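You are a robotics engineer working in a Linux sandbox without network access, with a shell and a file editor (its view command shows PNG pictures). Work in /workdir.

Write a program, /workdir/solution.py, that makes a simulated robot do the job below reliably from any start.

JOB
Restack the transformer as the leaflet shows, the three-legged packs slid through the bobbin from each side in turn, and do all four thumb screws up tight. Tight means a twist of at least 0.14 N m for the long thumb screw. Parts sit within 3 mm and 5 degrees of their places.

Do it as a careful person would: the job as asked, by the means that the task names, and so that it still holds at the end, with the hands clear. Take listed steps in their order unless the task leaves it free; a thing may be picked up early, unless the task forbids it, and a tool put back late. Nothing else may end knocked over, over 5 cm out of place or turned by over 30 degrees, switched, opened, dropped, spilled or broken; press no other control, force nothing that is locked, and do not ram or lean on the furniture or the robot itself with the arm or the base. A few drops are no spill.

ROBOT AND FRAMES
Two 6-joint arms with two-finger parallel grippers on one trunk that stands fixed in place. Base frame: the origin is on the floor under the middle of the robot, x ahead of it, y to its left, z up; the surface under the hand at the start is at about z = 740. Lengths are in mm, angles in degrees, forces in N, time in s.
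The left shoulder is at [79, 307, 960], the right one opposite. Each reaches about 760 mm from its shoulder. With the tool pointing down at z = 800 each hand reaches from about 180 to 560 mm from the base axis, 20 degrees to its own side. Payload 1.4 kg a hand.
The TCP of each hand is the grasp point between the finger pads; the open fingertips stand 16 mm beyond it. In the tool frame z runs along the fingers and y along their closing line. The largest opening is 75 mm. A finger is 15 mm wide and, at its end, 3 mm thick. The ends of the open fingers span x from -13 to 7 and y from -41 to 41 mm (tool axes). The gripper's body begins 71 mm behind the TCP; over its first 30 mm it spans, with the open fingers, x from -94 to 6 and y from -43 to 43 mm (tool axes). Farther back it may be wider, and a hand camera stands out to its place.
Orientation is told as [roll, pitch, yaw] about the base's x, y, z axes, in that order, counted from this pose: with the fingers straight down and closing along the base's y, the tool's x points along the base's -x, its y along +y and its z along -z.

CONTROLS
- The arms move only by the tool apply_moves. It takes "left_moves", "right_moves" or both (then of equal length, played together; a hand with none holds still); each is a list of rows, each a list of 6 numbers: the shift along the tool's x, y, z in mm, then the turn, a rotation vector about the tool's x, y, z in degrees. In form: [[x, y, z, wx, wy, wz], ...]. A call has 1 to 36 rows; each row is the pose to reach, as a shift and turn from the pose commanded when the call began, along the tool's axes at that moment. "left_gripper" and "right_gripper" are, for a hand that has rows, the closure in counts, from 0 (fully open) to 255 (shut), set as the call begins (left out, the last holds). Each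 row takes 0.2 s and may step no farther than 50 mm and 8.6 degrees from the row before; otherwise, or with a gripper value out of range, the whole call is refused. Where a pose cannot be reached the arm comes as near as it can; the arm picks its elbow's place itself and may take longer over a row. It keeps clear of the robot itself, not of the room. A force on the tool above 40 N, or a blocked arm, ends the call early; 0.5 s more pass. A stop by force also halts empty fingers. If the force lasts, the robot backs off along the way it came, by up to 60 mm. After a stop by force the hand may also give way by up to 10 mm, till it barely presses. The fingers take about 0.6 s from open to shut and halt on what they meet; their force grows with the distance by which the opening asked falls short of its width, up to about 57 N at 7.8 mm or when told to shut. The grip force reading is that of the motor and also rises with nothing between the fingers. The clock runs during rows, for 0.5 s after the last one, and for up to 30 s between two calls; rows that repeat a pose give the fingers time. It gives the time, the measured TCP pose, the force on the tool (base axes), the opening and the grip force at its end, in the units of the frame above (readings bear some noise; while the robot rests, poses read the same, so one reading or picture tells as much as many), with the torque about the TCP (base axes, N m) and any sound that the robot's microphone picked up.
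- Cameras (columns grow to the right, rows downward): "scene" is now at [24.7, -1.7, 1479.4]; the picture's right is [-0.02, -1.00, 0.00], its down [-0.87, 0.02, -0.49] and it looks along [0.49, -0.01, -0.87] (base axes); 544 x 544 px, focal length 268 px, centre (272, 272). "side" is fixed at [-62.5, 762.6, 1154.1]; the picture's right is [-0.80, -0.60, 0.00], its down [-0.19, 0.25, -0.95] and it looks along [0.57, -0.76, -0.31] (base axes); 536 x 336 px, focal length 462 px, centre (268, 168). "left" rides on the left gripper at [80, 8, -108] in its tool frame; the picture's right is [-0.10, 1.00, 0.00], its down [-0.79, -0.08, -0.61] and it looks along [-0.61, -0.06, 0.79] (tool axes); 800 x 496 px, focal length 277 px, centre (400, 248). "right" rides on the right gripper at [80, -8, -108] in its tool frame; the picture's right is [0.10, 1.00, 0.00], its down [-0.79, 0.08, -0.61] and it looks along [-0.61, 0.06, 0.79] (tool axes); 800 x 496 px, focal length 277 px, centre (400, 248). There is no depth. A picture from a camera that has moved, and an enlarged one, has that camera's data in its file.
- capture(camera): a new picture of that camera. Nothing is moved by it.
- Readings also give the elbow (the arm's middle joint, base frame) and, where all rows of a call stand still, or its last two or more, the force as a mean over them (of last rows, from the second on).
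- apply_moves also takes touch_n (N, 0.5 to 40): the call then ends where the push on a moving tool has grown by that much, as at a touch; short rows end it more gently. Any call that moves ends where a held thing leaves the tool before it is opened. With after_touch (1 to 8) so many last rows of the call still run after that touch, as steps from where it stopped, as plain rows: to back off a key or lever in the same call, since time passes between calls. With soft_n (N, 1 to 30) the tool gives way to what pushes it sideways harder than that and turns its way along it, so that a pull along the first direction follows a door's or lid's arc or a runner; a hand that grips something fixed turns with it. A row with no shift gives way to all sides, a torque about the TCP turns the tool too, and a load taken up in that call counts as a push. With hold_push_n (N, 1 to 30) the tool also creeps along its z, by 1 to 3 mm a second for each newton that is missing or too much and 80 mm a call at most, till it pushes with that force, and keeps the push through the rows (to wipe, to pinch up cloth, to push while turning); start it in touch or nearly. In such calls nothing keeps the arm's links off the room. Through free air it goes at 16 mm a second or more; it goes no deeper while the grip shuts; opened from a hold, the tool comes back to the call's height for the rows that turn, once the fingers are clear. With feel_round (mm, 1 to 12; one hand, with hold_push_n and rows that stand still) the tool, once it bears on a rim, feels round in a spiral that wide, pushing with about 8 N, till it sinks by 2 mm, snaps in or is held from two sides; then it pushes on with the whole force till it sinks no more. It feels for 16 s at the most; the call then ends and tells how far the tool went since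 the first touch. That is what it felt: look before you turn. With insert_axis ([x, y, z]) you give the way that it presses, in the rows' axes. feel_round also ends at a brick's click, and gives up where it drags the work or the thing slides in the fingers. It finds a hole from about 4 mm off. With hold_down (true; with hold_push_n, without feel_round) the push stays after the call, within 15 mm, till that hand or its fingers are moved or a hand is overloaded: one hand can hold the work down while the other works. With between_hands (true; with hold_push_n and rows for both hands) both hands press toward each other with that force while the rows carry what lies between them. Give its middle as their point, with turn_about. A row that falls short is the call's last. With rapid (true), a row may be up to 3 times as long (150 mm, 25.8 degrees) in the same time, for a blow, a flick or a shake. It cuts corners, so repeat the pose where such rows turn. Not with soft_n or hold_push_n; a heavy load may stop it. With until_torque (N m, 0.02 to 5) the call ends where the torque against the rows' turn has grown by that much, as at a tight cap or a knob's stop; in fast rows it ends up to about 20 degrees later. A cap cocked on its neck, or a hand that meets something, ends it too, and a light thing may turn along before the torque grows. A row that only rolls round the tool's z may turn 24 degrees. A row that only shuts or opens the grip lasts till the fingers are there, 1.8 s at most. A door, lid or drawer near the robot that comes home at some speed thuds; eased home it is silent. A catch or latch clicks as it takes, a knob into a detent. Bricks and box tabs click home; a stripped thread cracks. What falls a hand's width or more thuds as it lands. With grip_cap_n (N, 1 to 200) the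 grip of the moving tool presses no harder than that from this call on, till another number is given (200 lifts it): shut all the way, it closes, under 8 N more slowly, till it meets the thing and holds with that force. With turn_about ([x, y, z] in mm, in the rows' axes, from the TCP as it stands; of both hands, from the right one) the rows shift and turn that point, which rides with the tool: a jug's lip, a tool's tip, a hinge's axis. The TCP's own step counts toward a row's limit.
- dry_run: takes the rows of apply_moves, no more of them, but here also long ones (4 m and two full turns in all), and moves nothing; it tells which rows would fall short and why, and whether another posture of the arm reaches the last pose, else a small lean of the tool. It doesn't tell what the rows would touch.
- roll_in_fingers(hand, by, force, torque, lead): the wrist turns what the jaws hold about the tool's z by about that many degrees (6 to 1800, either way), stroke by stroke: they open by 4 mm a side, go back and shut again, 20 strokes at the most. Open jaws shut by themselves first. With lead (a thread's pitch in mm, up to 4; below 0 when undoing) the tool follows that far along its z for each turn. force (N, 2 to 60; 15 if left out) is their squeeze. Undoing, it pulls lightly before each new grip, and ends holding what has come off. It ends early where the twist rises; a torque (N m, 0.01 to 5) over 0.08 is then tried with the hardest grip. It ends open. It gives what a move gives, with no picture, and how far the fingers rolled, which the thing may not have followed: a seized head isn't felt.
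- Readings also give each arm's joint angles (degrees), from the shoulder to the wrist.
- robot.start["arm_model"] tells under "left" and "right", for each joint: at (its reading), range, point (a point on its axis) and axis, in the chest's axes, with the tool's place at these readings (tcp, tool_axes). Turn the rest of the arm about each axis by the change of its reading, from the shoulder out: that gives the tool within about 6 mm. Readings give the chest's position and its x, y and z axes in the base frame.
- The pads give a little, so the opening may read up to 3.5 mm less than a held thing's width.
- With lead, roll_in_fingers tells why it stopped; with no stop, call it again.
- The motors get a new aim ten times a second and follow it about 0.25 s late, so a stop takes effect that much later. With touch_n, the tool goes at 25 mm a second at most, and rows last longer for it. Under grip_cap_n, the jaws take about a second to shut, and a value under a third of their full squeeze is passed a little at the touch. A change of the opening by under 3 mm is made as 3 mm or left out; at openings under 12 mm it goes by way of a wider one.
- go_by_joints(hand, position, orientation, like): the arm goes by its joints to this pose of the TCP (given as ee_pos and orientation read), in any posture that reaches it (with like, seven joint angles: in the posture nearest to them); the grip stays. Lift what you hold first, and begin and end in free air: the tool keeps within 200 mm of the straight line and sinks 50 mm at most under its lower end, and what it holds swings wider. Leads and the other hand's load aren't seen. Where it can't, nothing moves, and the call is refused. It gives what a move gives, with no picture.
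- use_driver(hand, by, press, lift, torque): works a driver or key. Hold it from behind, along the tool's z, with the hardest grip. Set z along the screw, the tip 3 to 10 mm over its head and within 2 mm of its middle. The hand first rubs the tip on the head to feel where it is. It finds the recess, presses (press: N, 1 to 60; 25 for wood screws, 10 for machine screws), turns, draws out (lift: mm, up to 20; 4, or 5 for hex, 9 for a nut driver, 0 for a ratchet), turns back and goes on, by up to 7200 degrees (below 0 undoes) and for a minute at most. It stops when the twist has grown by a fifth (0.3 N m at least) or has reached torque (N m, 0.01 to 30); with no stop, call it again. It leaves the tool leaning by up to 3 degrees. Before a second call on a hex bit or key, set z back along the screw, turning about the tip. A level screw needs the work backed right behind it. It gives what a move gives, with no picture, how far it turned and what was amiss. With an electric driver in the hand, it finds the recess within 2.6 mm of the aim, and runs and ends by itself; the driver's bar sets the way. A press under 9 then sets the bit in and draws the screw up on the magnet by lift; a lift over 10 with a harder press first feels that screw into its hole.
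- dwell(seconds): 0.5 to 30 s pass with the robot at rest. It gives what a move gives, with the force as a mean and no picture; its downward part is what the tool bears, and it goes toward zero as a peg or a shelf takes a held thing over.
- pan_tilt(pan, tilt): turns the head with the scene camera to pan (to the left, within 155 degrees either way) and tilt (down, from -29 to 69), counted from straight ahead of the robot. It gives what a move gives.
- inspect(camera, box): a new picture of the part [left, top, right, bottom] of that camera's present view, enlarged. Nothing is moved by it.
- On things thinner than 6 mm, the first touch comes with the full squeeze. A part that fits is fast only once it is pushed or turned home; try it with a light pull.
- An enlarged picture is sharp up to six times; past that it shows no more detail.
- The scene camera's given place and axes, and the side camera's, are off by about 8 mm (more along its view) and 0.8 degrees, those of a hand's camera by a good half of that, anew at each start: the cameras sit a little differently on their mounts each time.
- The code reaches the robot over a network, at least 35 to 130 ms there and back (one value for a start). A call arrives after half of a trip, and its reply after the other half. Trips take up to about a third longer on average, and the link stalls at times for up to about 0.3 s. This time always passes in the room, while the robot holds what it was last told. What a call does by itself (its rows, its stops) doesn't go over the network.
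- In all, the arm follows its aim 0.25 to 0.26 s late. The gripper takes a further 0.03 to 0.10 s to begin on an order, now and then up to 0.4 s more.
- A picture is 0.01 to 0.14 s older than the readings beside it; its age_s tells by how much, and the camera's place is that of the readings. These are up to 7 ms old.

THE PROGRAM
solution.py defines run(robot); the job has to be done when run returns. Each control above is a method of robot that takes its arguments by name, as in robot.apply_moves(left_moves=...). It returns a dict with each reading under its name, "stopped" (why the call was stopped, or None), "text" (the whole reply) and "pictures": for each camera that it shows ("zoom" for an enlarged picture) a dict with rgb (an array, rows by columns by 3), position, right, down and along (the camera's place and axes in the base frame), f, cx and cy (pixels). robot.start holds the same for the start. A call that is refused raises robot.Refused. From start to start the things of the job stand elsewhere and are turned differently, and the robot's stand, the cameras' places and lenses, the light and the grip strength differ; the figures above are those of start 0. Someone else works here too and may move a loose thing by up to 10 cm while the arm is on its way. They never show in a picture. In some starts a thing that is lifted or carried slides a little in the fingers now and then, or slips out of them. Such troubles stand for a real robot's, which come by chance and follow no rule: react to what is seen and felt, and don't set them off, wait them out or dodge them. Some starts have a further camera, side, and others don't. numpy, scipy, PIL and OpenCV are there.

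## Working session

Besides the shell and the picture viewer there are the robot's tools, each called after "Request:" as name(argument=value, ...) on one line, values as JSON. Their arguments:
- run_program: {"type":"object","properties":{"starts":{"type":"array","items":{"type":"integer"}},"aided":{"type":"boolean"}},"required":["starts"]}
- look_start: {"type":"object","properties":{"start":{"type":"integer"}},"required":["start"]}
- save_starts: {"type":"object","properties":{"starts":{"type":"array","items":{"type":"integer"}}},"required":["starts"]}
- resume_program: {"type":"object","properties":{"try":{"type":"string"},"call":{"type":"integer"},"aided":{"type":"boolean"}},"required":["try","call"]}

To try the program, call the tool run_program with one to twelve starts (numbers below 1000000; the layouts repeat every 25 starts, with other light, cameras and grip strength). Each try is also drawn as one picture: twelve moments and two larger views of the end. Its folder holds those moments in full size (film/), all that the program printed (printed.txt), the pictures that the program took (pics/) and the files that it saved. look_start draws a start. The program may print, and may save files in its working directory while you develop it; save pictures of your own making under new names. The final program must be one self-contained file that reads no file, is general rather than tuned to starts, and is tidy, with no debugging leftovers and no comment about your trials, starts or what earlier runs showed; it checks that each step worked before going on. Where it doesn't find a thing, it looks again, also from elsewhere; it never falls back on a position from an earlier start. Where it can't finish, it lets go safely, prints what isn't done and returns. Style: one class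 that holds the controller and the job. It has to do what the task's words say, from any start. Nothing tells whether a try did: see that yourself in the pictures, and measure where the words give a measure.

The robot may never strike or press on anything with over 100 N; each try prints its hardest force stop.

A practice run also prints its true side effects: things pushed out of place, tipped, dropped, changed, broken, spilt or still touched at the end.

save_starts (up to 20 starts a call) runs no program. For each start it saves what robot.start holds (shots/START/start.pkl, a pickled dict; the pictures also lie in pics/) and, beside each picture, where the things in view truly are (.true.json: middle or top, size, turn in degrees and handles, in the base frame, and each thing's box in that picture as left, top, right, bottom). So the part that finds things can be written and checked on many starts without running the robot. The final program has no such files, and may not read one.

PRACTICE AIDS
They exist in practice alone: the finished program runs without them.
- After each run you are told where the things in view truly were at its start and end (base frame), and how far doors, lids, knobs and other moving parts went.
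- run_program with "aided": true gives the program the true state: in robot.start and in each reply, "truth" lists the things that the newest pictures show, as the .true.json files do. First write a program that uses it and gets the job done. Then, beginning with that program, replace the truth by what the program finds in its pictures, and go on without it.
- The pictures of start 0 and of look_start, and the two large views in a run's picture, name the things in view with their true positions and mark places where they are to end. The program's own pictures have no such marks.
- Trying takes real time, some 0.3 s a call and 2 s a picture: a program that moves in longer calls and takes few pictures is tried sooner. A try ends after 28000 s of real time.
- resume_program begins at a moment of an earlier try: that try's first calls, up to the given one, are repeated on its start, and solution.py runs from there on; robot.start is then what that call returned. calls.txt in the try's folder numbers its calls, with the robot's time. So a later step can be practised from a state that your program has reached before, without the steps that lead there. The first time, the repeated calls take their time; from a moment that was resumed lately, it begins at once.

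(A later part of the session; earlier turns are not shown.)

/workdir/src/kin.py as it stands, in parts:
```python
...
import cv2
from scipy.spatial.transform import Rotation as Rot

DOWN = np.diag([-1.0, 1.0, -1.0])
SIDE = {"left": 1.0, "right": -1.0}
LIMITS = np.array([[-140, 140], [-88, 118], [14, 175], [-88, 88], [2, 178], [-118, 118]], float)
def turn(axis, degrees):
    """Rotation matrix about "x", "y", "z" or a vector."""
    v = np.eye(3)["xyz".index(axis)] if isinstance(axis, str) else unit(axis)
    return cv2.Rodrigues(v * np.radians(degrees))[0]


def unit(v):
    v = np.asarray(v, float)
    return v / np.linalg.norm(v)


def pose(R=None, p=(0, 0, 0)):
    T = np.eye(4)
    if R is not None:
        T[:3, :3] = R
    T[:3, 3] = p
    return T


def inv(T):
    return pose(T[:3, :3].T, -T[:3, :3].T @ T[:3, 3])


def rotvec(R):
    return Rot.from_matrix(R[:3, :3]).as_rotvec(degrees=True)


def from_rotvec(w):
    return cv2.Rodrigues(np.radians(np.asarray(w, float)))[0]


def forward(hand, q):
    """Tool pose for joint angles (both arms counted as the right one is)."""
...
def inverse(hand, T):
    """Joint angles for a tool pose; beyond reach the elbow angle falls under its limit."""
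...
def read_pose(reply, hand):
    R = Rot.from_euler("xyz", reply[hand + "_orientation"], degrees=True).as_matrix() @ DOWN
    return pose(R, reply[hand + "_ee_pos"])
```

```bash
cd /workdir
cat > exp/base.py <<'E'

import time, pickle
np.set_printoptions(precision=2,suppress=True,linewidth=200)
def eul(T): return [float(v) for v in Rot.from_matrix(T[:3,:3]@DOWN).as_euler('xyz',degrees=True)]
def ok(h,T):
    q=inverse(h,T); return np.all(q>LIMITS[:,0]+2) and np.all(q<LIMITS[:,1]-2) and q[2]>25
def tool(yaw,pitch=0,roll=0,p=(0,0,0)):
    return pose(turn('z',yaw)@turn('y',pitch)@turn('x',roll)@DOWN,p)
class Ex:
    def __init__(s,robot):
        s.robot=robot; s.r=robot.start; s.C={h:read_pose(s.r,h) for h in SIDE}; s.data=[]; s.view=dict(robot.start['pictures']); s.f=open('log.txt','w')
    def log(s,*a): print(*a,file=s.f,flush=True)
    def jump(s,h,T):
        s.r=s.robot.go_by_joints(hand=h,position=[float(v) for v in T[:3,3]],orientation=eul(T)); s.C[h]=T
        s.r=s.robot.apply_moves(**{h+'_moves':[[0]*6]})
    def path(s,h,T,step=30,ang=7,joint=False):
        A=s.C[h]
        if joint:
            qa,qb=inverse(h,A),inverse(h,T); n=1
            while True:
                P=[A]+[forward(h,qa+(qb-qa)*k/n) for k in range(1,n+1)]
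                if all(np.linalg.norm((inv(a)@b)[:3,3])<step and np.linalg.norm(rotvec(inv(a)@b))<ang for a,b in zip(P,P[1:])): return P[1:]
                n+=1
        D=inv(A)@T; n=int(max(np.linalg.norm(D[:3,3])/step,np.linalg.norm(rotvec(D))/ang))+1
        return [A@pose(from_rotvec(rotvec(D)*k/n),D[:3,3]*k/n) for k in range(1,n+1)]
    def run(s,h,P,**kw):
        for i in range(0,len(P),20):
            Q=P[i:i+20]; rows=[]
            for T in Q:
                D=inv(s.C[h])@T; rows.append([float(v) for v in list(D[:3,3])+list(rotvec(D))])
            s.r=s.robot.apply_moves(**{h+'_moves':rows},**kw); s.C[h]=Q[-1]
            if s.r['stopped'] or 'out of reach' in s.r['text']:
                s.log('STOP',s.r['stopped'],[l for l in s.r['text'].split('\n') if 'reach' in l]); s.C[h]=read_pose(s.r,h); return False
        return True
    def go(s,h,T,joint=True,step=30,**kw):
        P=s.path(h,T,step=step,joint=joint); return s.run(h,P+[P[-1]],**kw)
    def cam(s,h):
        p=s.robot.start['pictures'][h]
        C=pose(np.array([p['right'],p['down'],p['along']]).T,p['position'])
        return read_pose(s.r,h)@inv(read_pose(s.robot.start,h))@C
    def shot(s,c,tag,box=None):
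        if box is None: p=s.robot.capture(camera=c)['pictures'][c]; s.view[c]=p
        else: p=s.robot.inspect(camera=c,box=[int(v) for v in box])['pictures']['zoom']
        s.data.append(dict(tag=tag,cam=c,pic=p,r={k:v for k,v in s.r.items() if k not in('pictures','text','arm_model')},C=dict(s.C)))
        return p
    def zoom(s,c,tag,X,z):
        p=s.view[c]; H,W=p['rgb'].shape[:2]
        C=s.cam(c) if c in SIDE else pose(np.array([p['right'],p['down'],p['along']]).T,p['position'])
        x=(inv(C)@np.r_[X,1])[:3]; u=p['cx']+p['f']*x[0]/x[2]; v=p['cy']+p['f']*x[1]/x[2]
        w,h=W/z,H/z; l=np.clip(u-w/2,0,W-w); t=np.clip(v-h/2,0,H-h)
        return s.shot(c,tag,[l,t,l+w,t+h])
    def save(s):
        for d in s.data: d['pic']=dict(d['pic']); d['pic']['rgb']=cv2.imencode('.png',d['pic']['rgb'])[1]
        pickle.dump(s.data,open('data.pkl','wb'))
E
cat > exp/d1.py <<'E'
def run(robot):
    e=Ex(robot)
    th=robot.start['truth']
    b=[t for t in th if 'board' in t['name']]; f=[t for t in th if 'foot' in t['name']]
    F=np.array(f[0]['centre']) if f else np.array(b[0]['centre'])+[10,0,0]; F[2]=774
    park={h:tool(s*20,0,0,[250,s*520,1000]) for h,s in SIDE.items()}
    for h in SIDE: e.jump(h,park[h])
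    e.r=robot.pan_tilt(pan=float(np.degrees(np.arctan2(F[1],F[0]))),tilt=58); e.shot('scene','full')
    for y in (-330,-110,110,330):
        for x in (-100,100): e.zoom('scene','tile',F+[x,y,-20],5)
    e.zoom('scene','foot',F,6)
    rng=np.random.default_rng(1)
    for h,s in SIDE.items():
        n=0
        e.go(h,tool(-s*30,0,0,[350,s*200,920]))
        while n<16:
            T=tool(-s*rng.uniform(-30,140),rng.uniform(-45,25),rng.uniform(-25,25),F+[rng.uniform(-50,30),rng.uniform(-40,40),rng.uniform(85,130)])
            if not ok(h,T): continue
            n+=1
            e.go(h,T,**{h+'_gripper':[0,255,100,0][n%4]})
            e.shot(h,'cal'); e.zoom(h,'calz',F,2.2)
        e.go(h,park[h],**{h+'_gripper':0})
    h='right'
    for yaw,pitch,roll,g in ((90,0,0,255),(90,0,-70,255),(90,0,-70,0),(90,-70,0,255),(0,-60,0,0),(0,-60,0,255)):
        T=tool(yaw,pitch,roll,[380,-60,1000])
        if ok(h,T):
            e.go(h,T,right_gripper=g); e.zoom('scene','finger',(T@[-20,0,-25,1])[:3],5)
    e.save()
E
cat src/kin.py exp/base.py exp/d1.py > solution.py
```

```text
(no output)
```

Request:
run_program(starts=[0,8,10], aided=true)

```text
start 0: the program ran to its end; ended at 138 s after 130 calls; force stops 0; side effects: none; picture: runs/005_start0/film.png
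truly, at the start (base frame, mm): wound bobbin middle [403.0, 68.0, 779.0], turned -15.0 degrees; straight core pack middle [415.0, 285.0, 763.0], turned -90.0 degrees; three-legged core pack middle [415.0, -135.0, 763.0], turned -90.0 degrees; straight core pack middle [415.0, -225.0, 763.0], turned -90.0 degrees; three-legged core pack middle [415.0, 195.0, 763.0], turned 90.0 degrees; straight core pack middle [520.0, 285.0, 763.0], turned -90.0 degrees; three-legged core pack middle [520.0, -135.0, 763.0], turned -90.0 degrees; straight core pack middle [520.0, -225.0, 763.0], turned -90.0 degrees; three-legged core pack middle [520.0, 195.0, 763.0], turned 90.0 degrees; clamp bracket middle [506.0, -349.0, 759.0], turned -158.0 degrees; clamp bracket middle [526.0, 440.0, 754.0], turned 172.0 degrees; long thumb screw middle [669.0, -81.0, 753.0], turned 0.0 degrees; long thumb screw middle [645.0, -159.0, 758.0], turned -40.0 degrees; long thumb screw middle [659.0, -13.0, 754.0], turned -26.0 degrees; long thumb screw middle [588.0, -223.0, 758.0], turned -163.0 degrees; transformer parts board middle [500.0, 30.0, 766.0], turned -90.0 degrees
truly, at the end (base frame, mm): wound bobbin middle [403.0, 68.0, 779.0], turned -15.0 degrees; straight core pack middle [415.0, 285.0, 763.0], turned -90.0 degrees; three-legged core pack middle [415.0, -135.0, 763.0], turned -90.0 degrees; straight core pack middle [415.0, -225.0, 763.0], turned -90.0 degrees; three-legged core pack middle [415.0, 195.0, 763.0], turned 90.0 degrees; straight core pack middle [520.0, 285.0, 763.0], turned -90.0 degrees; three-legged core pack middle [520.0, -135.0, 763.0], turned -90.0 degrees; straight core pack middle [520.0, -225.0, 763.0], turned -90.0 degrees; three-legged core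 pack middle [520.0, 195.0, 763.0], turned 90.0 degrees; clamp bracket middle [506.0, -349.0, 759.0], turned -158.0 degrees; clamp bracket middle [526.0, 440.0, 754.0], turned 172.0 degrees; long thumb screw middle [669.0, -81.0, 753.0], turned 0.0 degrees; long thumb screw middle [659.0, -13.0, 754.0], turned -26.0 degrees; long thumb screw middle [588.0, -223.0, 758.0], turned -163.0 degrees; transformer foot middle [510.0, 30.0, 763.0], turned -90.0 degrees; transformer parts board middle [500.0, 30.0, 766.0], turned -90.0 degrees

start 8: the program ran to its end; ended at 154 s after 130 calls; force stops 0; side effects: none; picture: runs/005_start8/film.png
truly, at the start (base frame, mm): wound bobbin middle [492.0, 157.0, 779.0], turned -8.0 degrees; straight core pack middle [315.0, 285.0, 763.0], turned -90.0 degrees; three-legged core pack middle [315.0, -135.0, 763.0], turned -90.0 degrees; straight core pack middle [315.0, -225.0, 763.0], turned -90.0 degrees; three-legged core pack middle [315.0, 195.0, 763.0], turned 90.0 degrees; straight core pack middle [420.0, 285.0, 763.0], turned -90.0 degrees; three-legged core pack middle [420.0, -135.0, 763.0], turned -90.0 degrees; straight core pack middle [420.0, -225.0, 763.0], turned -90.0 degrees; three-legged core pack middle [420.0, 195.0, 763.0], turned 90.0 degrees; clamp bracket middle [455.0, -380.0, 747.0], turned 81.0 degrees; clamp bracket middle [388.0, 393.0, 759.0], turned 154.0 degrees; long thumb screw middle [543.0, 26.0, 763.0], turned -36.0 degrees; long thumb screw middle [556.0, -268.0, 754.0], turned -114.0 degrees; long thumb screw middle [494.0, -170.0, 758.0], turned 140.0 degrees; transformer parts board middle [400.0, 30.0, 766.0], turned -90.0 degrees; transformer foot middle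 [410.0, 30.0, 763.0], turned -90.0 degrees
truly, at the end (base frame, mm): wound bobbin middle [492.0, 157.0, 779.0], turned -8.0 degrees; straight core pack middle [315.0, 285.0, 763.0], turned -90.0 degrees; three-legged core pack middle [315.0, -135.0, 763.0], turned -90.0 degrees; straight core pack middle [315.0, -225.0, 763.0], turned -90.0 degrees; three-legged core pack middle [315.0, 195.0, 763.0], turned 90.0 degrees; straight core pack middle [420.0, 285.0, 763.0], turned -90.0 degrees; three-legged core pack middle [420.0, -135.0, 763.0], turned -90.0 degrees; straight core pack middle [420.0, -225.0, 763.0], turned -90.0 degrees; three-legged core pack middle [420.0, 195.0, 763.0], turned 90.0 degrees; clamp bracket middle [455.0, -380.0, 747.0], turned 81.0 degrees; clamp bracket middle [388.0, 393.0, 759.0], turned 154.0 degrees; long thumb screw middle [543.0, 26.0, 763.0], turned -36.0 degrees; long thumb screw middle [556.0, -268.0, 754.0], turned -114.0 degrees; long thumb screw middle [494.0, -170.0, 758.0], turned 140.0 degrees; transformer foot middle [410.0, 30.0, 763.0], turned -90.0 degrees; transformer parts board middle [400.0, 30.0, 766.0], turned -90.0 degrees

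start 10: the program ran to its end; ended at 159 s after 133 calls; force stops 0; side effects: none; picture: runs/005_start10/film.png
truly, at the start (base frame, mm): wound bobbin middle [507.0, -50.0, 779.0], turned -167.0 degrees; straight core pack middle [315.0, 185.0, 763.0], turned -90.0 degrees; three-legged core pack middle [315.0, -235.0, 763.0], turned -90.0 degrees; straight core pack middle [315.0, -325.0, 763.0], turned -90.0 degrees; three-legged core pack middle [315.0, 95.0, 763.0], turned 90.0 degrees; straight core pack middle [420.0, 185.0, 763.0], turned -90.0 degrees; three-legged core pack middle [420.0, -235.0, 763.0], turned -90.0 degrees; straight core pack middle [420.0, -325.0, 763.0], turned -90.0 degrees; three-legged core pack middle [420.0, 95.0, 763.0], turned 90.0 degrees; clamp bracket middle [410.0, -427.0, 759.0], turned 100.0 degrees; clamp bracket middle [310.0, 349.0, 747.0], turned -82.0 degrees; long thumb screw middle [564.0, 5.0, 753.0], turned -28.0 degrees; long thumb screw middle [527.0, -384.0, 758.0], turned 99.0 degrees; long thumb screw middle [499.0, -287.0, 761.0], turned 56.0 degrees; long thumb screw middle [490.0, -262.0, 758.0], turned 18.0 degrees; transformer parts board middle [400.0, -70.0, 766.0], turned -90.0 degrees
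truly, at the end (base frame, mm): wound bobbin middle [507.0, -50.0, 779.0], turned -167.0 degrees; straight core pack middle [315.0, 185.0, 763.0], turned -90.0 degrees; three-legged core pack middle [315.0, -235.0, 763.0], turned -90.0 degrees; straight core pack middle [315.0, -325.0, 763.0], turned -90.0 degrees; three-legged core pack middle [315.0, 95.0, 763.0], turned 90.0 degrees; straight core pack middle [420.0, 185.0, 763.0], turned -90.0 degrees; three-legged core pack middle [420.0, -235.0, 763.0], turned -90.0 degrees; straight core pack middle [420.0, -325.0, 763.0], turned -90.0 degrees; three-legged core pack middle [420.0, 95.0, 763.0], turned 90.0 degrees; clamp bracket middle [410.0, -427.0, 759.0], turned 100.0 degrees; clamp bracket middle [310.0, 349.0, 747.0], turned -82.0 degrees; long thumb screw middle [564.0, 5.0, 753.0], turned -28.0 degrees; long thumb screw middle [527.0, -384.0, 758.0], turned 99.0 degrees; long thumb screw middle [499.0, -287.0, 761.0], turned 56.0 degrees; long thumb screw middle [490.0, -262.0, 758.0], turned 18.0 degrees; transformer foot middle [410.0, -70.0, 763.0], turned -90.0 degrees
```

```bash
cd /workdir; ls runs/005_start0; cat runs/005*/log.txt | cut -c1-200; cat > dev.py <<'E'
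import sys,pickle; sys.path.insert(0,'/workdir/src')
from kin import *
from PIL import Image
np.set_printoptions(precision=2,suppress=True,linewidth=200)
def load(run):
    D=pickle.load(open(f'/workdir/runs/{run}/data.pkl','rb'))
    for d in D: d['pic']['rgb']=cv2.imdecode(d['pic']['rgb'],1)
    return D
def show(ims,cols=2,scale=1.0,out='/workdir/tmp/a.png'):
    ims=[cv2.resize(i,None,fx=scale,fy=scale,interpolation=cv2.INTER_AREA if scale<1 else cv2.INTER_CUBIC) for i in ims]
    ims=[np.dstack([i]*3) if i.ndim==2 else i for i in ims]
    w=max(i.shape[1] for i in ims);h=max(i.shape[0] for i in ims)
    m=np.zeros((h*((len(ims)+cols-1)//cols),w*cols,3),np.uint8)
    for k,i in enumerate(ims): m[(k//cols)*h:(k//cols)*h+i.shape[0],(k%cols)*w:(k%cols)*w+i.shape[1]]=i
    Image.fromarray(m).save(out)
E
python3 - <<'E'
from dev import *
D=load('005_start8')
show([d['pic']['rgb'] for d in D if d['tag']=='finger'],3,0.9)
t=[d['pic']['rgb'] for d in D if d['tag']=='tile']
show([t[i] for i in (7,5,3,1,6,4,2,0)],4,0.8,'tmp/b.png')
E
```

```text
calls.txt
data.pkl
film
film.png
log.txt
pics
printed.txt
solution.py
```

View /workdir/tmp/a.png

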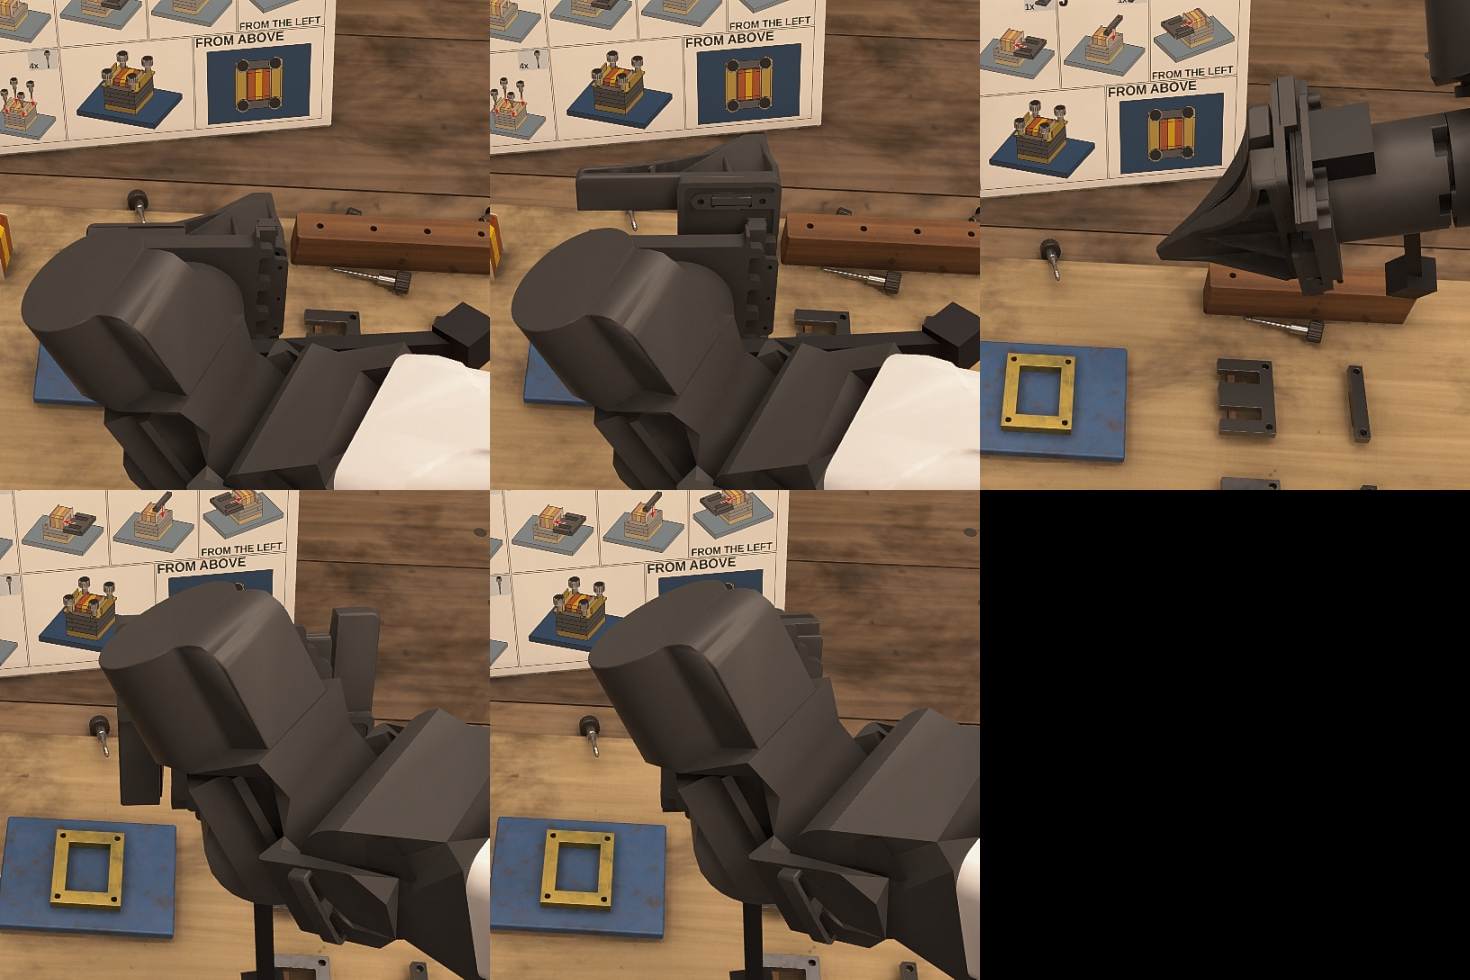

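View /workdir/tmp/b.png

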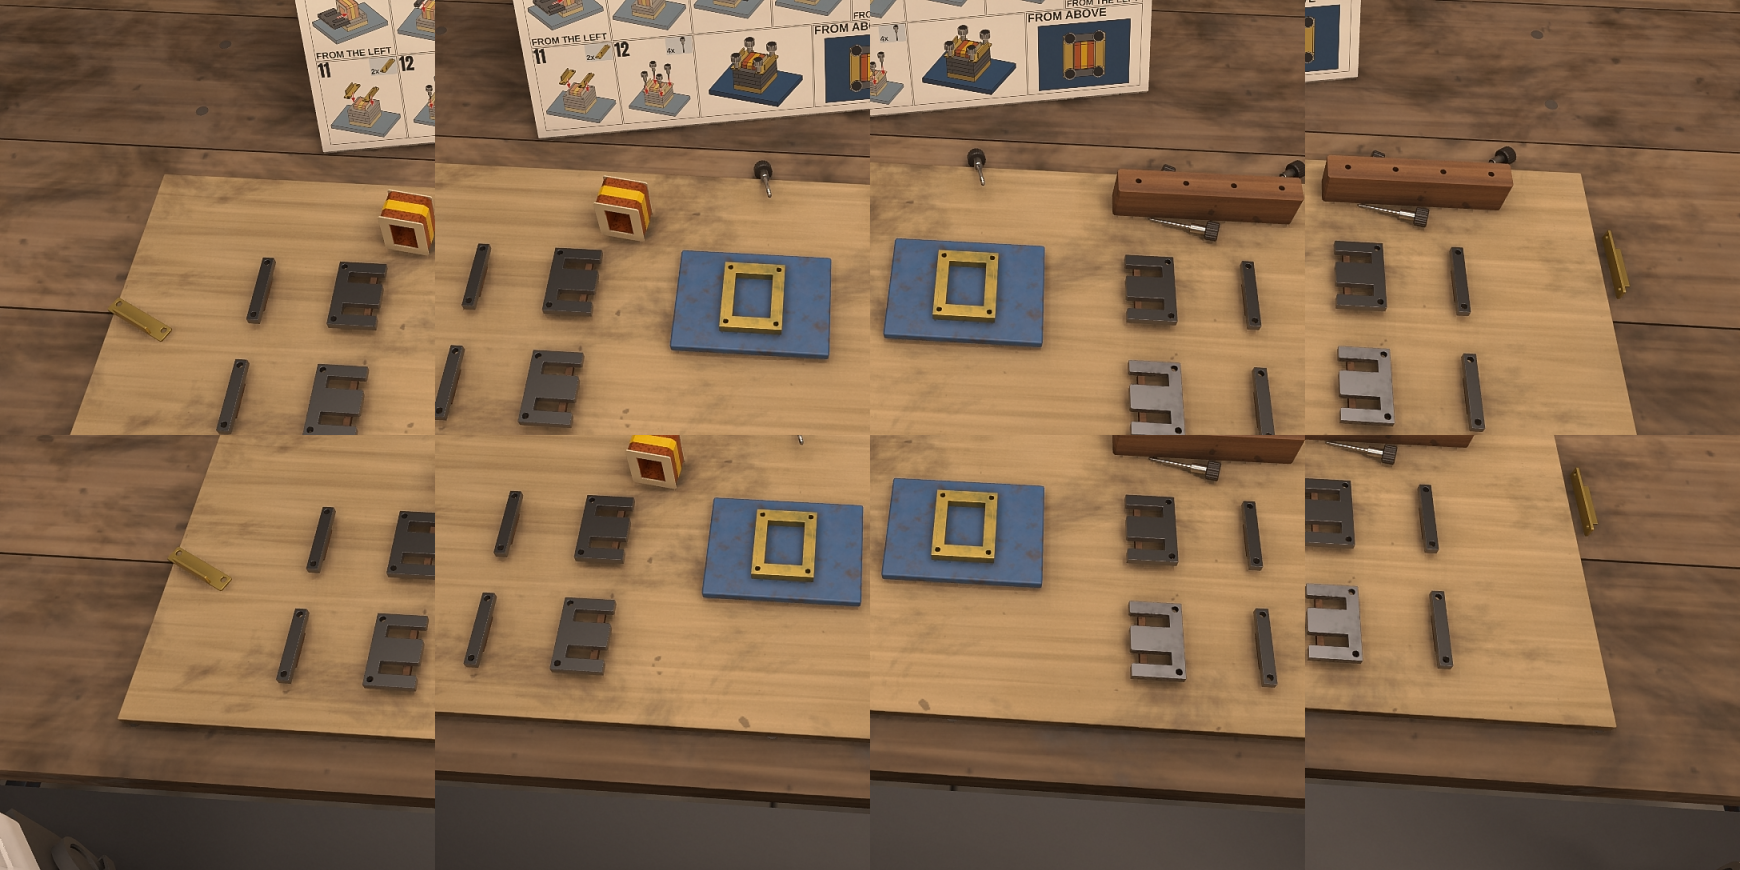

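```bash
cd /workdir; python3 - <<'E'
from dev import *
D=load('005_start8')
t=[d['pic']['rgb'] for d in D if d['tag']=='calz']
show([t[i] for i in (0,3,5,9,18,22)],3,0.7)
E
```

```text
(no output)
```

View /workdir/tmp/a.png

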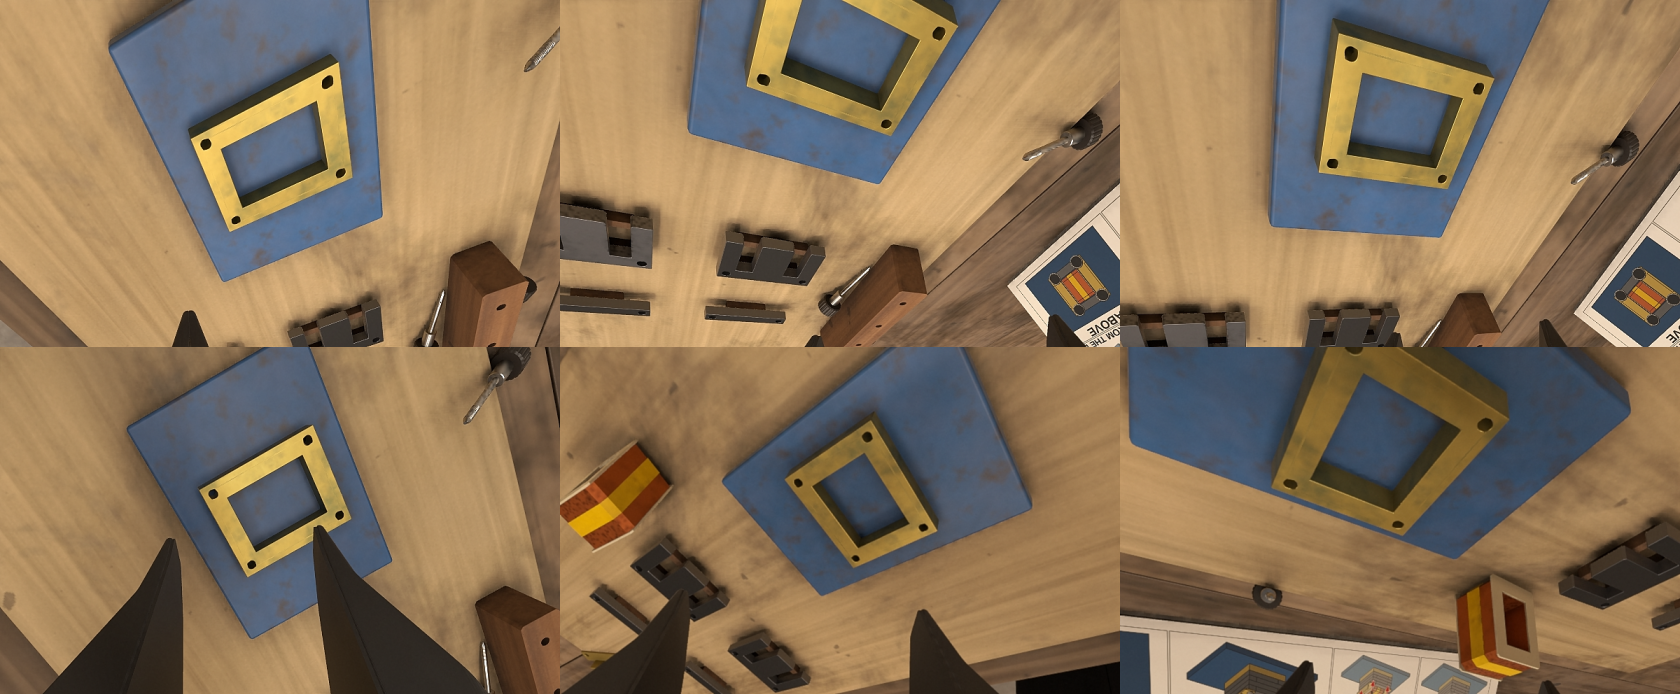

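```bash
cd /workdir; cat > src/vis.py <<'E'


# ---------------------------------------------------------------- shapes
def move(T, points):
    return np.asarray(points, float) @ T[:3, :3].T + T[:3, 3]


def rect(x0, x1, y0, y1):
    return [(x0, y0), (x1, y0), (x1, y1), (x0, y1)]


def circle(x, y, r, n=12):
    a = np.arange(n) * 2 * np.pi / n
    return np.c_[x + r * np.cos(a), y + r * np.sin(a)]


def solid(points, grow=-0.2):
    """Convex body round the points, as corners and at most 24 planes."""
    planes = np.unique(np.round(ConvexHull(points).equations, 5), axis=0)
    planes[:, 3] -= grow
    return np.asarray(points, float), np.resize(planes, (24, 4))


def block(outline, z0, z1, grow=-0.2):
    return solid([(x, y, z) for x, y in outline for z in (z0, z1)], grow)


def moved_solids(T, solids):
    return [(move(T, corners), planes @ inv(T)) for corners, planes in solids]


def line(a, b, n1, n2, weight=1.0, gap=2.0):
    """Samples along an edge: point, direction, the two faces' normals, weight."""
    a, b = np.array(a, float), np.array(b, float)
    n = max(int(np.linalg.norm(b - a) / gap), 1)
    points = a + (b - a) * ((np.arange(n) + 0.5) / n)[:, None]
    return np.c_[points, np.tile(np.r_[unit(b - a), n1, n2, weight], (n, 1))]


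def prism(outline, z0, z1, top=1.0, bottom=0.5, upright=0.5, gap=2.0):
    """Edge samples of an upright prism; a clockwise outline makes a hole."""
    P = np.array(outline, float)
    normals = [np.r_[unit([b[1] - a[1], a[0] - b[0]]), 0] for a, b in zip(P, np.roll(P, -1, 0))]
    rows = []
    for i, (a, b) in enumerate(zip(P, np.roll(P, -1, 0))):
        rows += [line([*a, z1], [*b, z1], normals[i], (0, 0, 1), top, gap),
                 line([*a, z0], [*b, z0], normals[i], (0, 0, -1), bottom, gap),
                 line([*a, z0], [*a, z1], normals[i], normals[i - 1], upright, gap)]
    rows = np.vstack(rows)
    return rows[rows[:, 12] > 0]


def ring(x, y, z, r, up=1.0, weight=1.0, n=12):
    """Edge samples of a bore's mouth in a level face."""
    P = circle(0, 0, 1, n)
    face = np.tile([0, 0, up], (n, 1))
    return np.c_[P * r + [x, y], np.full(n, z), -P[:, 1], P[:, 0], np.zeros(n), face, face, np.full(n, weight)]


def moved_edges(T, E):
    R = T[:3, :3].T
    return np.c_[move(T, E[:, :3]), E[:, 3:6] @ R, E[:, 6:9] @ R, E[:, 9:12] @ R, E[:, 12]]


def shape(edges, solids, rounds=(), colour=None):
    return {"edges": np.vstack(edges), "solids": list(solids), "rounds": list(rounds), "colour": colour}


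def hidden(points, eye, solids):
    """Which points lie behind one of the solids, seen from the eye."""
    if not len(solids) or not len(points):
        return np.zeros(len(points), bool)
    planes = np.concatenate([s[1] for s in solids])
    a = (points @ planes[:, :3].T + planes[:, 3]).reshape(len(points), -1, 24)
    b = (planes[:, :3] @ eye + planes[:, 3]).reshape(1, -1, 24) - a
    t = -a / np.where(np.abs(b) < 1e-9, 1e-9, b)
    enter = np.where(b < 0, t, 0).max(2)
    leave = np.where(b >= 0, t, 1).min(2)
    return (enter < leave).any(1)


def seen_edges(model, T, view, others=()):
    """The model's edge samples that the view should show, in the model's frame."""
    eye = move(inv(T), view["T"][:3, 3])
    E = [model["edges"]]
    for r, z0, z1, weight in model["rounds"]:
        far = max(np.hypot(eye[0], eye[1]), r + 1)
        for sign in (1, -1):
            a = np.arctan2(eye[1], eye[0]) + sign * np.arccos(r / far)
            x, y = r * np.cos(a), r * np.sin(a)
            E.append(line([x, y, z0], [x, y, z1], unit(eye), unit(eye), weight, 1.2))
    E = np.vstack(E)
    ray = eye - E[:, :3]
    ray /= np.linalg.norm(ray, axis=1)[:, None]
    E = E[np.maximum((ray * E[:, 6:9]).sum(1), (ray * E[:, 9:12]).sum(1)) > 0.08]
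    uv, depth = project(view, move(T, E[:, :3]))
    h, w = view["rgb"].shape[:2]
    E = E[(depth > 20) & (uv[:, 0] > 3) & (uv[:, 0] < w - 4) & (uv[:, 1] > 3) & (uv[:, 1] < h - 4)]
    return E[~hidden(E[:, :3], eye, model["solids"] + moved_solids(inv(T), list(others) + view["cover"]))]


# ---------------------------------------------------------------- pictures
def camera_pose(picture):
    U, _, V = np.linalg.svd(np.array([picture["right"], picture["down"], picture["along"]], float).T)
    return pose(U @ V, picture["position"])


def make_view(picture, T, cover=()):
    """A picture with its camera's pose and the solids that stand in its way."""
    return {"rgb": np.ascontiguousarray(picture["rgb"][:, :, :3]), "f": picture["f"], "T": T, "cover": list(cover),
            "c": np.array([picture["cx"], picture["cy"]]) - 0.5, "cache": {}}


def project(view, points):
    P = move(inv(view["T"]), points)
    return view["c"] + view["f"] * P[..., :2] / np.maximum(P[..., 2:], 1e-3), P[..., 2]


def ray_of(view, uv):
    uv = np.asarray(uv, float)
    return np.concatenate([(uv - view["c"]) / view["f"], np.ones_like(uv[..., :1])], -1) @ view["T"][:3, :3].T


def on_level(view, uv, z):
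    ray, eye = ray_of(view, uv), view["T"][:3, 3]
    return eye + ray * (z - eye[2]) / ray[..., 2:]


def slopes(image, blur):
    """Colour gradients, relative to the brightness round about."""
    image = cv2.GaussianBlur(image.astype(np.float32), (0, 0), blur)
    level = cv2.GaussianBlur(image.mean(2), (0, 0), 4 * blur)[:, :, None] + 25
    return [cv2.Sobel(image, cv2.CV_32F, dx, 1 - dx) * (blur / 8) / level for dx in (1, 0)]


def sample(image, uv):
    uv = uv.astype(np.float32)
    return cv2.remap(image, uv[..., 0], uv[..., 1], cv2.INTER_LINEAR, borderMode=cv2.BORDER_REPLICATE)


def strength(g):
    return g / (g + 0.04)


def edge_geometry(view, T, E):
    P = move(T, E[:, :3])
    uv, depth = project(view, P)
    along = project(view, P + 0.1 * E[:, 3:6] @ T[:3, :3].T)[0] - uv
    along /= np.linalg.norm(along, axis=1)[:, None] + 1e-9
    return P, uv, np.c_[-along[:, 1], along[:, 0]], depth


def edge_offsets(view, uv, normal, reach):
    """For each sample, how far along its normal the picture's edge lies (px), and how strong it is."""
    if "slopes" not in view["cache"]:
        view["cache"]["slopes"] = slopes(view["rgb"], 1.0)
    gx, gy = view["cache"]["slopes"]
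    steps = np.arange(-int(reach) - 2, int(reach) + 3)
    at = uv[:, None] + steps[None, :, None] * normal[:, None]
    along = (normal[:, ::-1] * [1, -1])[:, None]
    across = sum(sample(gx, at + k * along) * normal[:, 0, None, None] + sample(gy, at + k * along) * normal[:, 1, None, None]
                 for k in (-1.5, 0, 1.5)) / 3
    g = np.linalg.norm(across, axis=2)
    peak = (g[:, 1:-1] >= g[:, :-2]) & (g[:, 1:-1] > g[:, 2:])
    merit = peak * strength(g[:, 1:-1]) * np.exp(-0.5 * (steps[1:-1] / (0.7 * reach + 0.5)) ** 2)
    k, i = merit.argmax(1) + 1, np.arange(len(uv))
    a, b, c = g[i, k - 1], g[i, k], g[i, k + 1]
    offset = steps[k] + np.clip(0.5 * (a - c) / np.minimum(a - 2 * b + c, -1e-6), -0.5, 0.5)
    return offset, np.where(peak.any(1), np.clip((b - 0.006) / (b + 0.02), 0, 1), 0)


def twist(T, T0):
    """Shift (mm) and turn (degrees) from T0 to T, in the outer axes."""
    return np.r_[T[:3, 3] - T0[:3, 3], rotvec(T[:3, :3] @ T0[:3, :3].T)]


def twisted(T, d):
    return pose(from_rotvec(d[3:]) @ T[:3, :3], T[:3, 3] + d[:3])


def refine(model, T, views, spread, prior=None, others=(), reaches=(1.6, 1.0, 0.6, 0.4, 0.3)):
    """Fits the model's pose to the pictures' edges; spread is the prior's 6 deviations or its information matrix."""
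    prior = T if prior is None else prior
    spread = np.asarray(spread, float)
    known = spread if spread.ndim == 2 else np.diag(1 / spread ** 2)
    info, match, count = known, 0.0, 0
    for step, reach in enumerate(reaches):
        if step in (0, 2):
            visible = [seen_edges(model, T, view, others) for view in views]
        rows = []
        for view, E in zip(views, visible):
            if not len(E):
                continue
            P, uv, normal, depth = edge_geometry(view, T, E)
            scale = view["f"] / depth
            span = max(reach * np.median(scale), 1.5)
            offset, firm = edge_offsets(view, uv, normal, span)
            lateral = np.c_[normal, -((uv - view["c"]) * normal).sum(1) / view["f"]] @ view["T"][:3, :3].T
            J = np.c_[lateral, np.radians(np.cross(P - T[:3, 3], lateral))]
            rows.append(np.c_[J, offset / scale, firm, E[:, 12], np.maximum(0.4 * reach, 0.6 / scale)])
        if not rows:
            break
        rows = np.vstack(rows)
        J, miss, firm, weight, soft = rows[:, :6], rows[:, 6], rows[:, 7], rows[:, 8], rows[:, 9]
        d = np.zeros(6)
        for _ in range(4):
            near = 1 / (1 + ((miss - J @ d) / soft) ** 2) ** 2
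            w = near * firm * weight / (2.5 * soft) ** 2
            info = known + J.T @ (J * w[:, None])
            d = np.linalg.solve(info, J.T @ (w * miss) - known @ twist(T, prior))
        T = twisted(T, d)
        match, count = float((np.sqrt(near) * firm * weight).sum() / weight.sum()), len(rows)
    return {"T": T, "match": match, "count": count, "info": info}


def coarse_maps(view, scale):
    """The picture shrunk, as edge strengths in eight directions."""
    key = ("coarse", scale)
    if key not in view["cache"]:
        small = cv2.resize(view["rgb"], None, fx=scale, fy=scale, interpolation=cv2.INTER_AREA)
        gx, gy = slopes(small, 0.7)
        maps = []
        for a in np.arange(8) * np.pi / 8:
            across = np.linalg.norm(gx * np.float32(np.cos(a)) + gy * np.float32(np.sin(a)), axis=2)
            along = np.linalg.norm(gy * np.float32(np.cos(a)) - gx * np.float32(np.sin(a)), axis=2)
            maps.append(cv2.GaussianBlur(strength(np.maximum(across - 0.8 * along, 0)), (0, 0), 0.7))
        view["cache"][key] = maps
    return view["cache"][key]


def shifted_sum(maps, which, uv, weight, radius):
    """Weighted sum of map values at the points, for every shift within the radius."""
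    h, w = maps[0].shape
    total = np.zeros((2 * radius + 1, 2 * radius + 1), np.float32)
    for k, (u, v), gain in zip(which, np.round(uv).astype(int).tolist(), weight.tolist()):
        u0, u1, v0, v1 = max(u - radius, 0), min(u + radius + 1, w), max(v - radius, 0), min(v + radius + 1, h)
        if u1 > u0 and v1 > v0:
            total[v0 - v + radius:v1 - v + radius, u0 - u + radius:u1 - u + radius] += gain * maps[k][v0:v1, u0:u1]
    return total


def outline_mask(view, solids, scale=1.0):
    h, w = view["rgb"].shape[:2]
    mask = np.zeros((int(round(h * scale)), int(round(w * scale))), np.uint8)
    for corners, _ in solids:
        uv, depth = project(view, corners)
        if depth.min() > 5:
            cv2.fillConvexPoly(mask, cv2.convexHull(np.round(((uv + 0.5) * scale - 0.5) * 8).astype(np.int32)), 1, shift=3)
    return mask


def search(model, guesses, view, radius, level=False, others=(), grain=0.6, keep=3):
    """Slides each guessed pose over the picture, by up to radius mm; gives the best (score, pose) pairs."""
    per_mm = view["f"] / max(project(view, guesses[0][:3, 3])[1], 40)
    scale = float(min(1.0, 2 ** (np.round(2 * np.log2(1 / (grain * per_mm))) / 2)))
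    maps, r = coarse_maps(view, scale), int(radius * per_mm * scale) + 1
    grid = np.arange(-r, r + 1) / r
    cost = 0.04 * (grid[:, None] ** 2 + grid[None, :] ** 2)
    found = []
    for T in guesses:
        E = seen_edges(model, T, view, others)
        if len(E) < 12:
            continue
        E = E[::len(E) // 260 + 1]
        _, uv, normal, _ = edge_geometry(view, T, E)
        which = np.round(np.arctan2(normal[:, 1], normal[:, 0]) * 8 / np.pi).astype(int) % 8
        score = shifted_sum(maps, which, (uv + 0.5) * scale - 0.5, E[:, 12] / (E[:, 12].sum() + 10), r) - cost
        if model["colour"]:
            score = score + 0.4 * colour_score(model, T, view, others, scale, r)
        for _ in range(2):
            v, u = np.unravel_index(score.argmax(), score.shape)
            centre, depth = project(view, T[:3, 3])
            at = centre + np.array([u - r, v - r]) / scale
            p = on_level(view, at, T[2, 3]) if level else view["T"][:3, 3] + ray_of(view, at) * depth
            found.append((float(score[v, u]), pose(T[:3, :3], p)))
            score[max(v - 3, 0):v + 4, max(u - 3, 0):u + 5] = -1
    return sorted(found, key=lambda item: -item[0])[:keep]
E
sed -i 's/^from scipy.spatial.transform import Rotation as Rot/from scipy.spatial import ConvexHull\nfrom scipy.spatial.transform import Rotation as Rot/' src/kin.py
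cat > dev.py <<'E'
import sys,pickle,os,time,glob
for _f in ('kin','vis','parts','arm'):
    if os.path.exists(f'/workdir/src/{_f}.py'): exec(compile(open(f'/workdir/src/{_f}.py').read(),_f,'exec'))
from PIL import Image
np.set_printoptions(precision=2,suppress=True,linewidth=200)
def load(run):
    D=pickle.load(open(f'/workdir/runs/{run}/data.pkl','rb'))
    for d in D: d['pic']['rgb']=cv2.imdecode(d['pic']['rgb'],1)
    return D
def show(ims,cols=2,scale=1.0,out='/workdir/tmp/a.png'):
    ims=[cv2.resize(i,None,fx=scale,fy=scale,interpolation=cv2.INTER_AREA if scale<1 else cv2.INTER_CUBIC) for i in ims]
    ims=[np.dstack([i]*3) if i.ndim==2 else i for i in ims]
    w=max(i.shape[1] for i in ims);h=max(i.shape[0] for i in ims)
    m=np.zeros((h*((len(ims)+cols-1)//cols),w*cols,3),np.uint8)
    for k,i in enumerate(ims): m[(k//cols)*h:(k//cols)*h+i.shape[0],(k%cols)*w:(k%cols)*w+i.shape[1]]=i
    Image.fromarray(m).save(out)
def draw(view,items,img=None,others=(),gain=1.0):
    img=(255*(view['rgb']/255.)**(1/gain)).astype(np.uint8) if img is None else img
    for k,(m,T) in enumerate(items):
        E=seen_edges(m,T,view,others)
        for u,v in project(view,move(T,E[:,:3]))[0]:
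            cv2.circle(img,(int(u*16),int(v*16)),14,[(0,255,0),(255,0,255),(0,255,255),(255,0,0)][k%4],-1,cv2.LINE_AA,4)
    return img
def ortho(view,T,x,y,res=10,grid=0):
    u,v=np.meshgrid(np.arange(x[0],x[1],1/res),np.arange(y[1],y[0],-1/res))
    img=sample(view['rgb'],project(view,move(T,np.dstack([u,v,0*u])))[0])
    if grid:
        for a in np.arange(np.ceil(x[0]/grid)*grid,x[1],grid):
            for b in np.arange(np.ceil(y[0]/grid)*grid,y[1],grid):
                cv2.circle(img,(int(round((a-x[0])*res)),int(round((y[1]-b)*res))),2 if a==0 or b==0 else 1,(0,255,0) if a%10==0 and b%10==0 else (255,0,255),-1)
    return img
E
cat > t1.py <<'E'
from dev import *
def foot(a=33,b=27.5,c=22,d=16.5,h=12,hx=27.5,hy=22,r=2.4,px=50,py=70,pw=0.3):
    E=[prism(rect(-a,a,-b,b),-h,0),prism(rect(-c,c,-d,d)[::-1],-h,0,upright=0),prism(rect(-px,px,-py,py),-22,-h,pw,pw,0,4)]+[ring(sx*hx,sy*hy,0,r) for sx in(1,-1) for sy in (1,-1)]
    S=[block(rect(-px,px,-py,py),-22,-h),block(rect(-a,-c,-b,b),-h,0),block(rect(c,a,-b,b),-h,0),block(rect(-a,a,d,b),-h,0),block(rect(-a,a,-b,-d),-h,0)]
    return shape(E,S)
if __name__=='__main__':
  M=foot(); out={}
  for run,F in (('005_start0',[510,30,774]),('005_start8',[410,30,774]),('005_start10',[410,-70,774])):
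    D=load(run); ims=[]; res=[]
    for i,d in enumerate(D):
        if d['tag'] not in('calz','foot'): continue
        v=make_view(d['pic'],camera_pose(d['pic'])); T0=pose(None,F); t=time.time()
        G=[twisted(T0,np.r_[k*unit(np.array(F)-v['T'][:3,3]),0,0,a]) for a in (-6,-3,0,3,6) for k in (-12,0,12)]
        c=search(M,G,v,35,grain=1.0)
        f=max([refine(M,T,[v],[20,20,20,5,5,5],T0,reaches=(3,2,1.5,1,.6,.4,.3)) for s,T in c],key=lambda f:f['match'])
        res.append((i,f)); ims.append(draw(v,[(M,f['T'])]))
    print(run,np.array([f['match'] for i,f in res]),time.time()-t)
    out[run]=res
  pickle.dump(out,open('tmp/fits.pkl','wb'))
  show(ims[:7:2]+ims[18:22:2],3,0.7)
E
python3 t1.py
```

```text
005_start0 [0.65 0.6  0.61 0.59 0.61 0.58 0.57 0.55 0.58 0.61 0.58 0.61 0.57 0.64 0.59 0.65 0.59 0.67 0.57 0.6  0.52 0.55 0.6  0.6  0.59 0.58 0.54 0.53 0.55 0.56 0.62 0.55 0.57] 0.18422865867614746
005_start8 [0.66 0.59 0.62 0.59 0.56 0.6  0.55 0.53 0.55 0.54 0.61 0.54 0.59 0.59 0.57 0.6  0.59 0.57 0.65 0.6  0.66 0.59 0.61 0.37 0.53 0.54 0.54 0.56 0.58 0.6  0.59 0.59 0.58] 0.1478128433227539
005_start10 [0.63 0.63 0.58 0.56 0.59 0.55 0.55 0.55 0.6  0.59 0.61 0.62 0.63 0.66 0.57 0.66 0.58 0.66 0.59 0.66 0.6  0.61 0.6  0.62 0.58 0.57 0.61 0.57 0.44 0.5  0.57 0.57 0.57] 0.1778881549835205
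```

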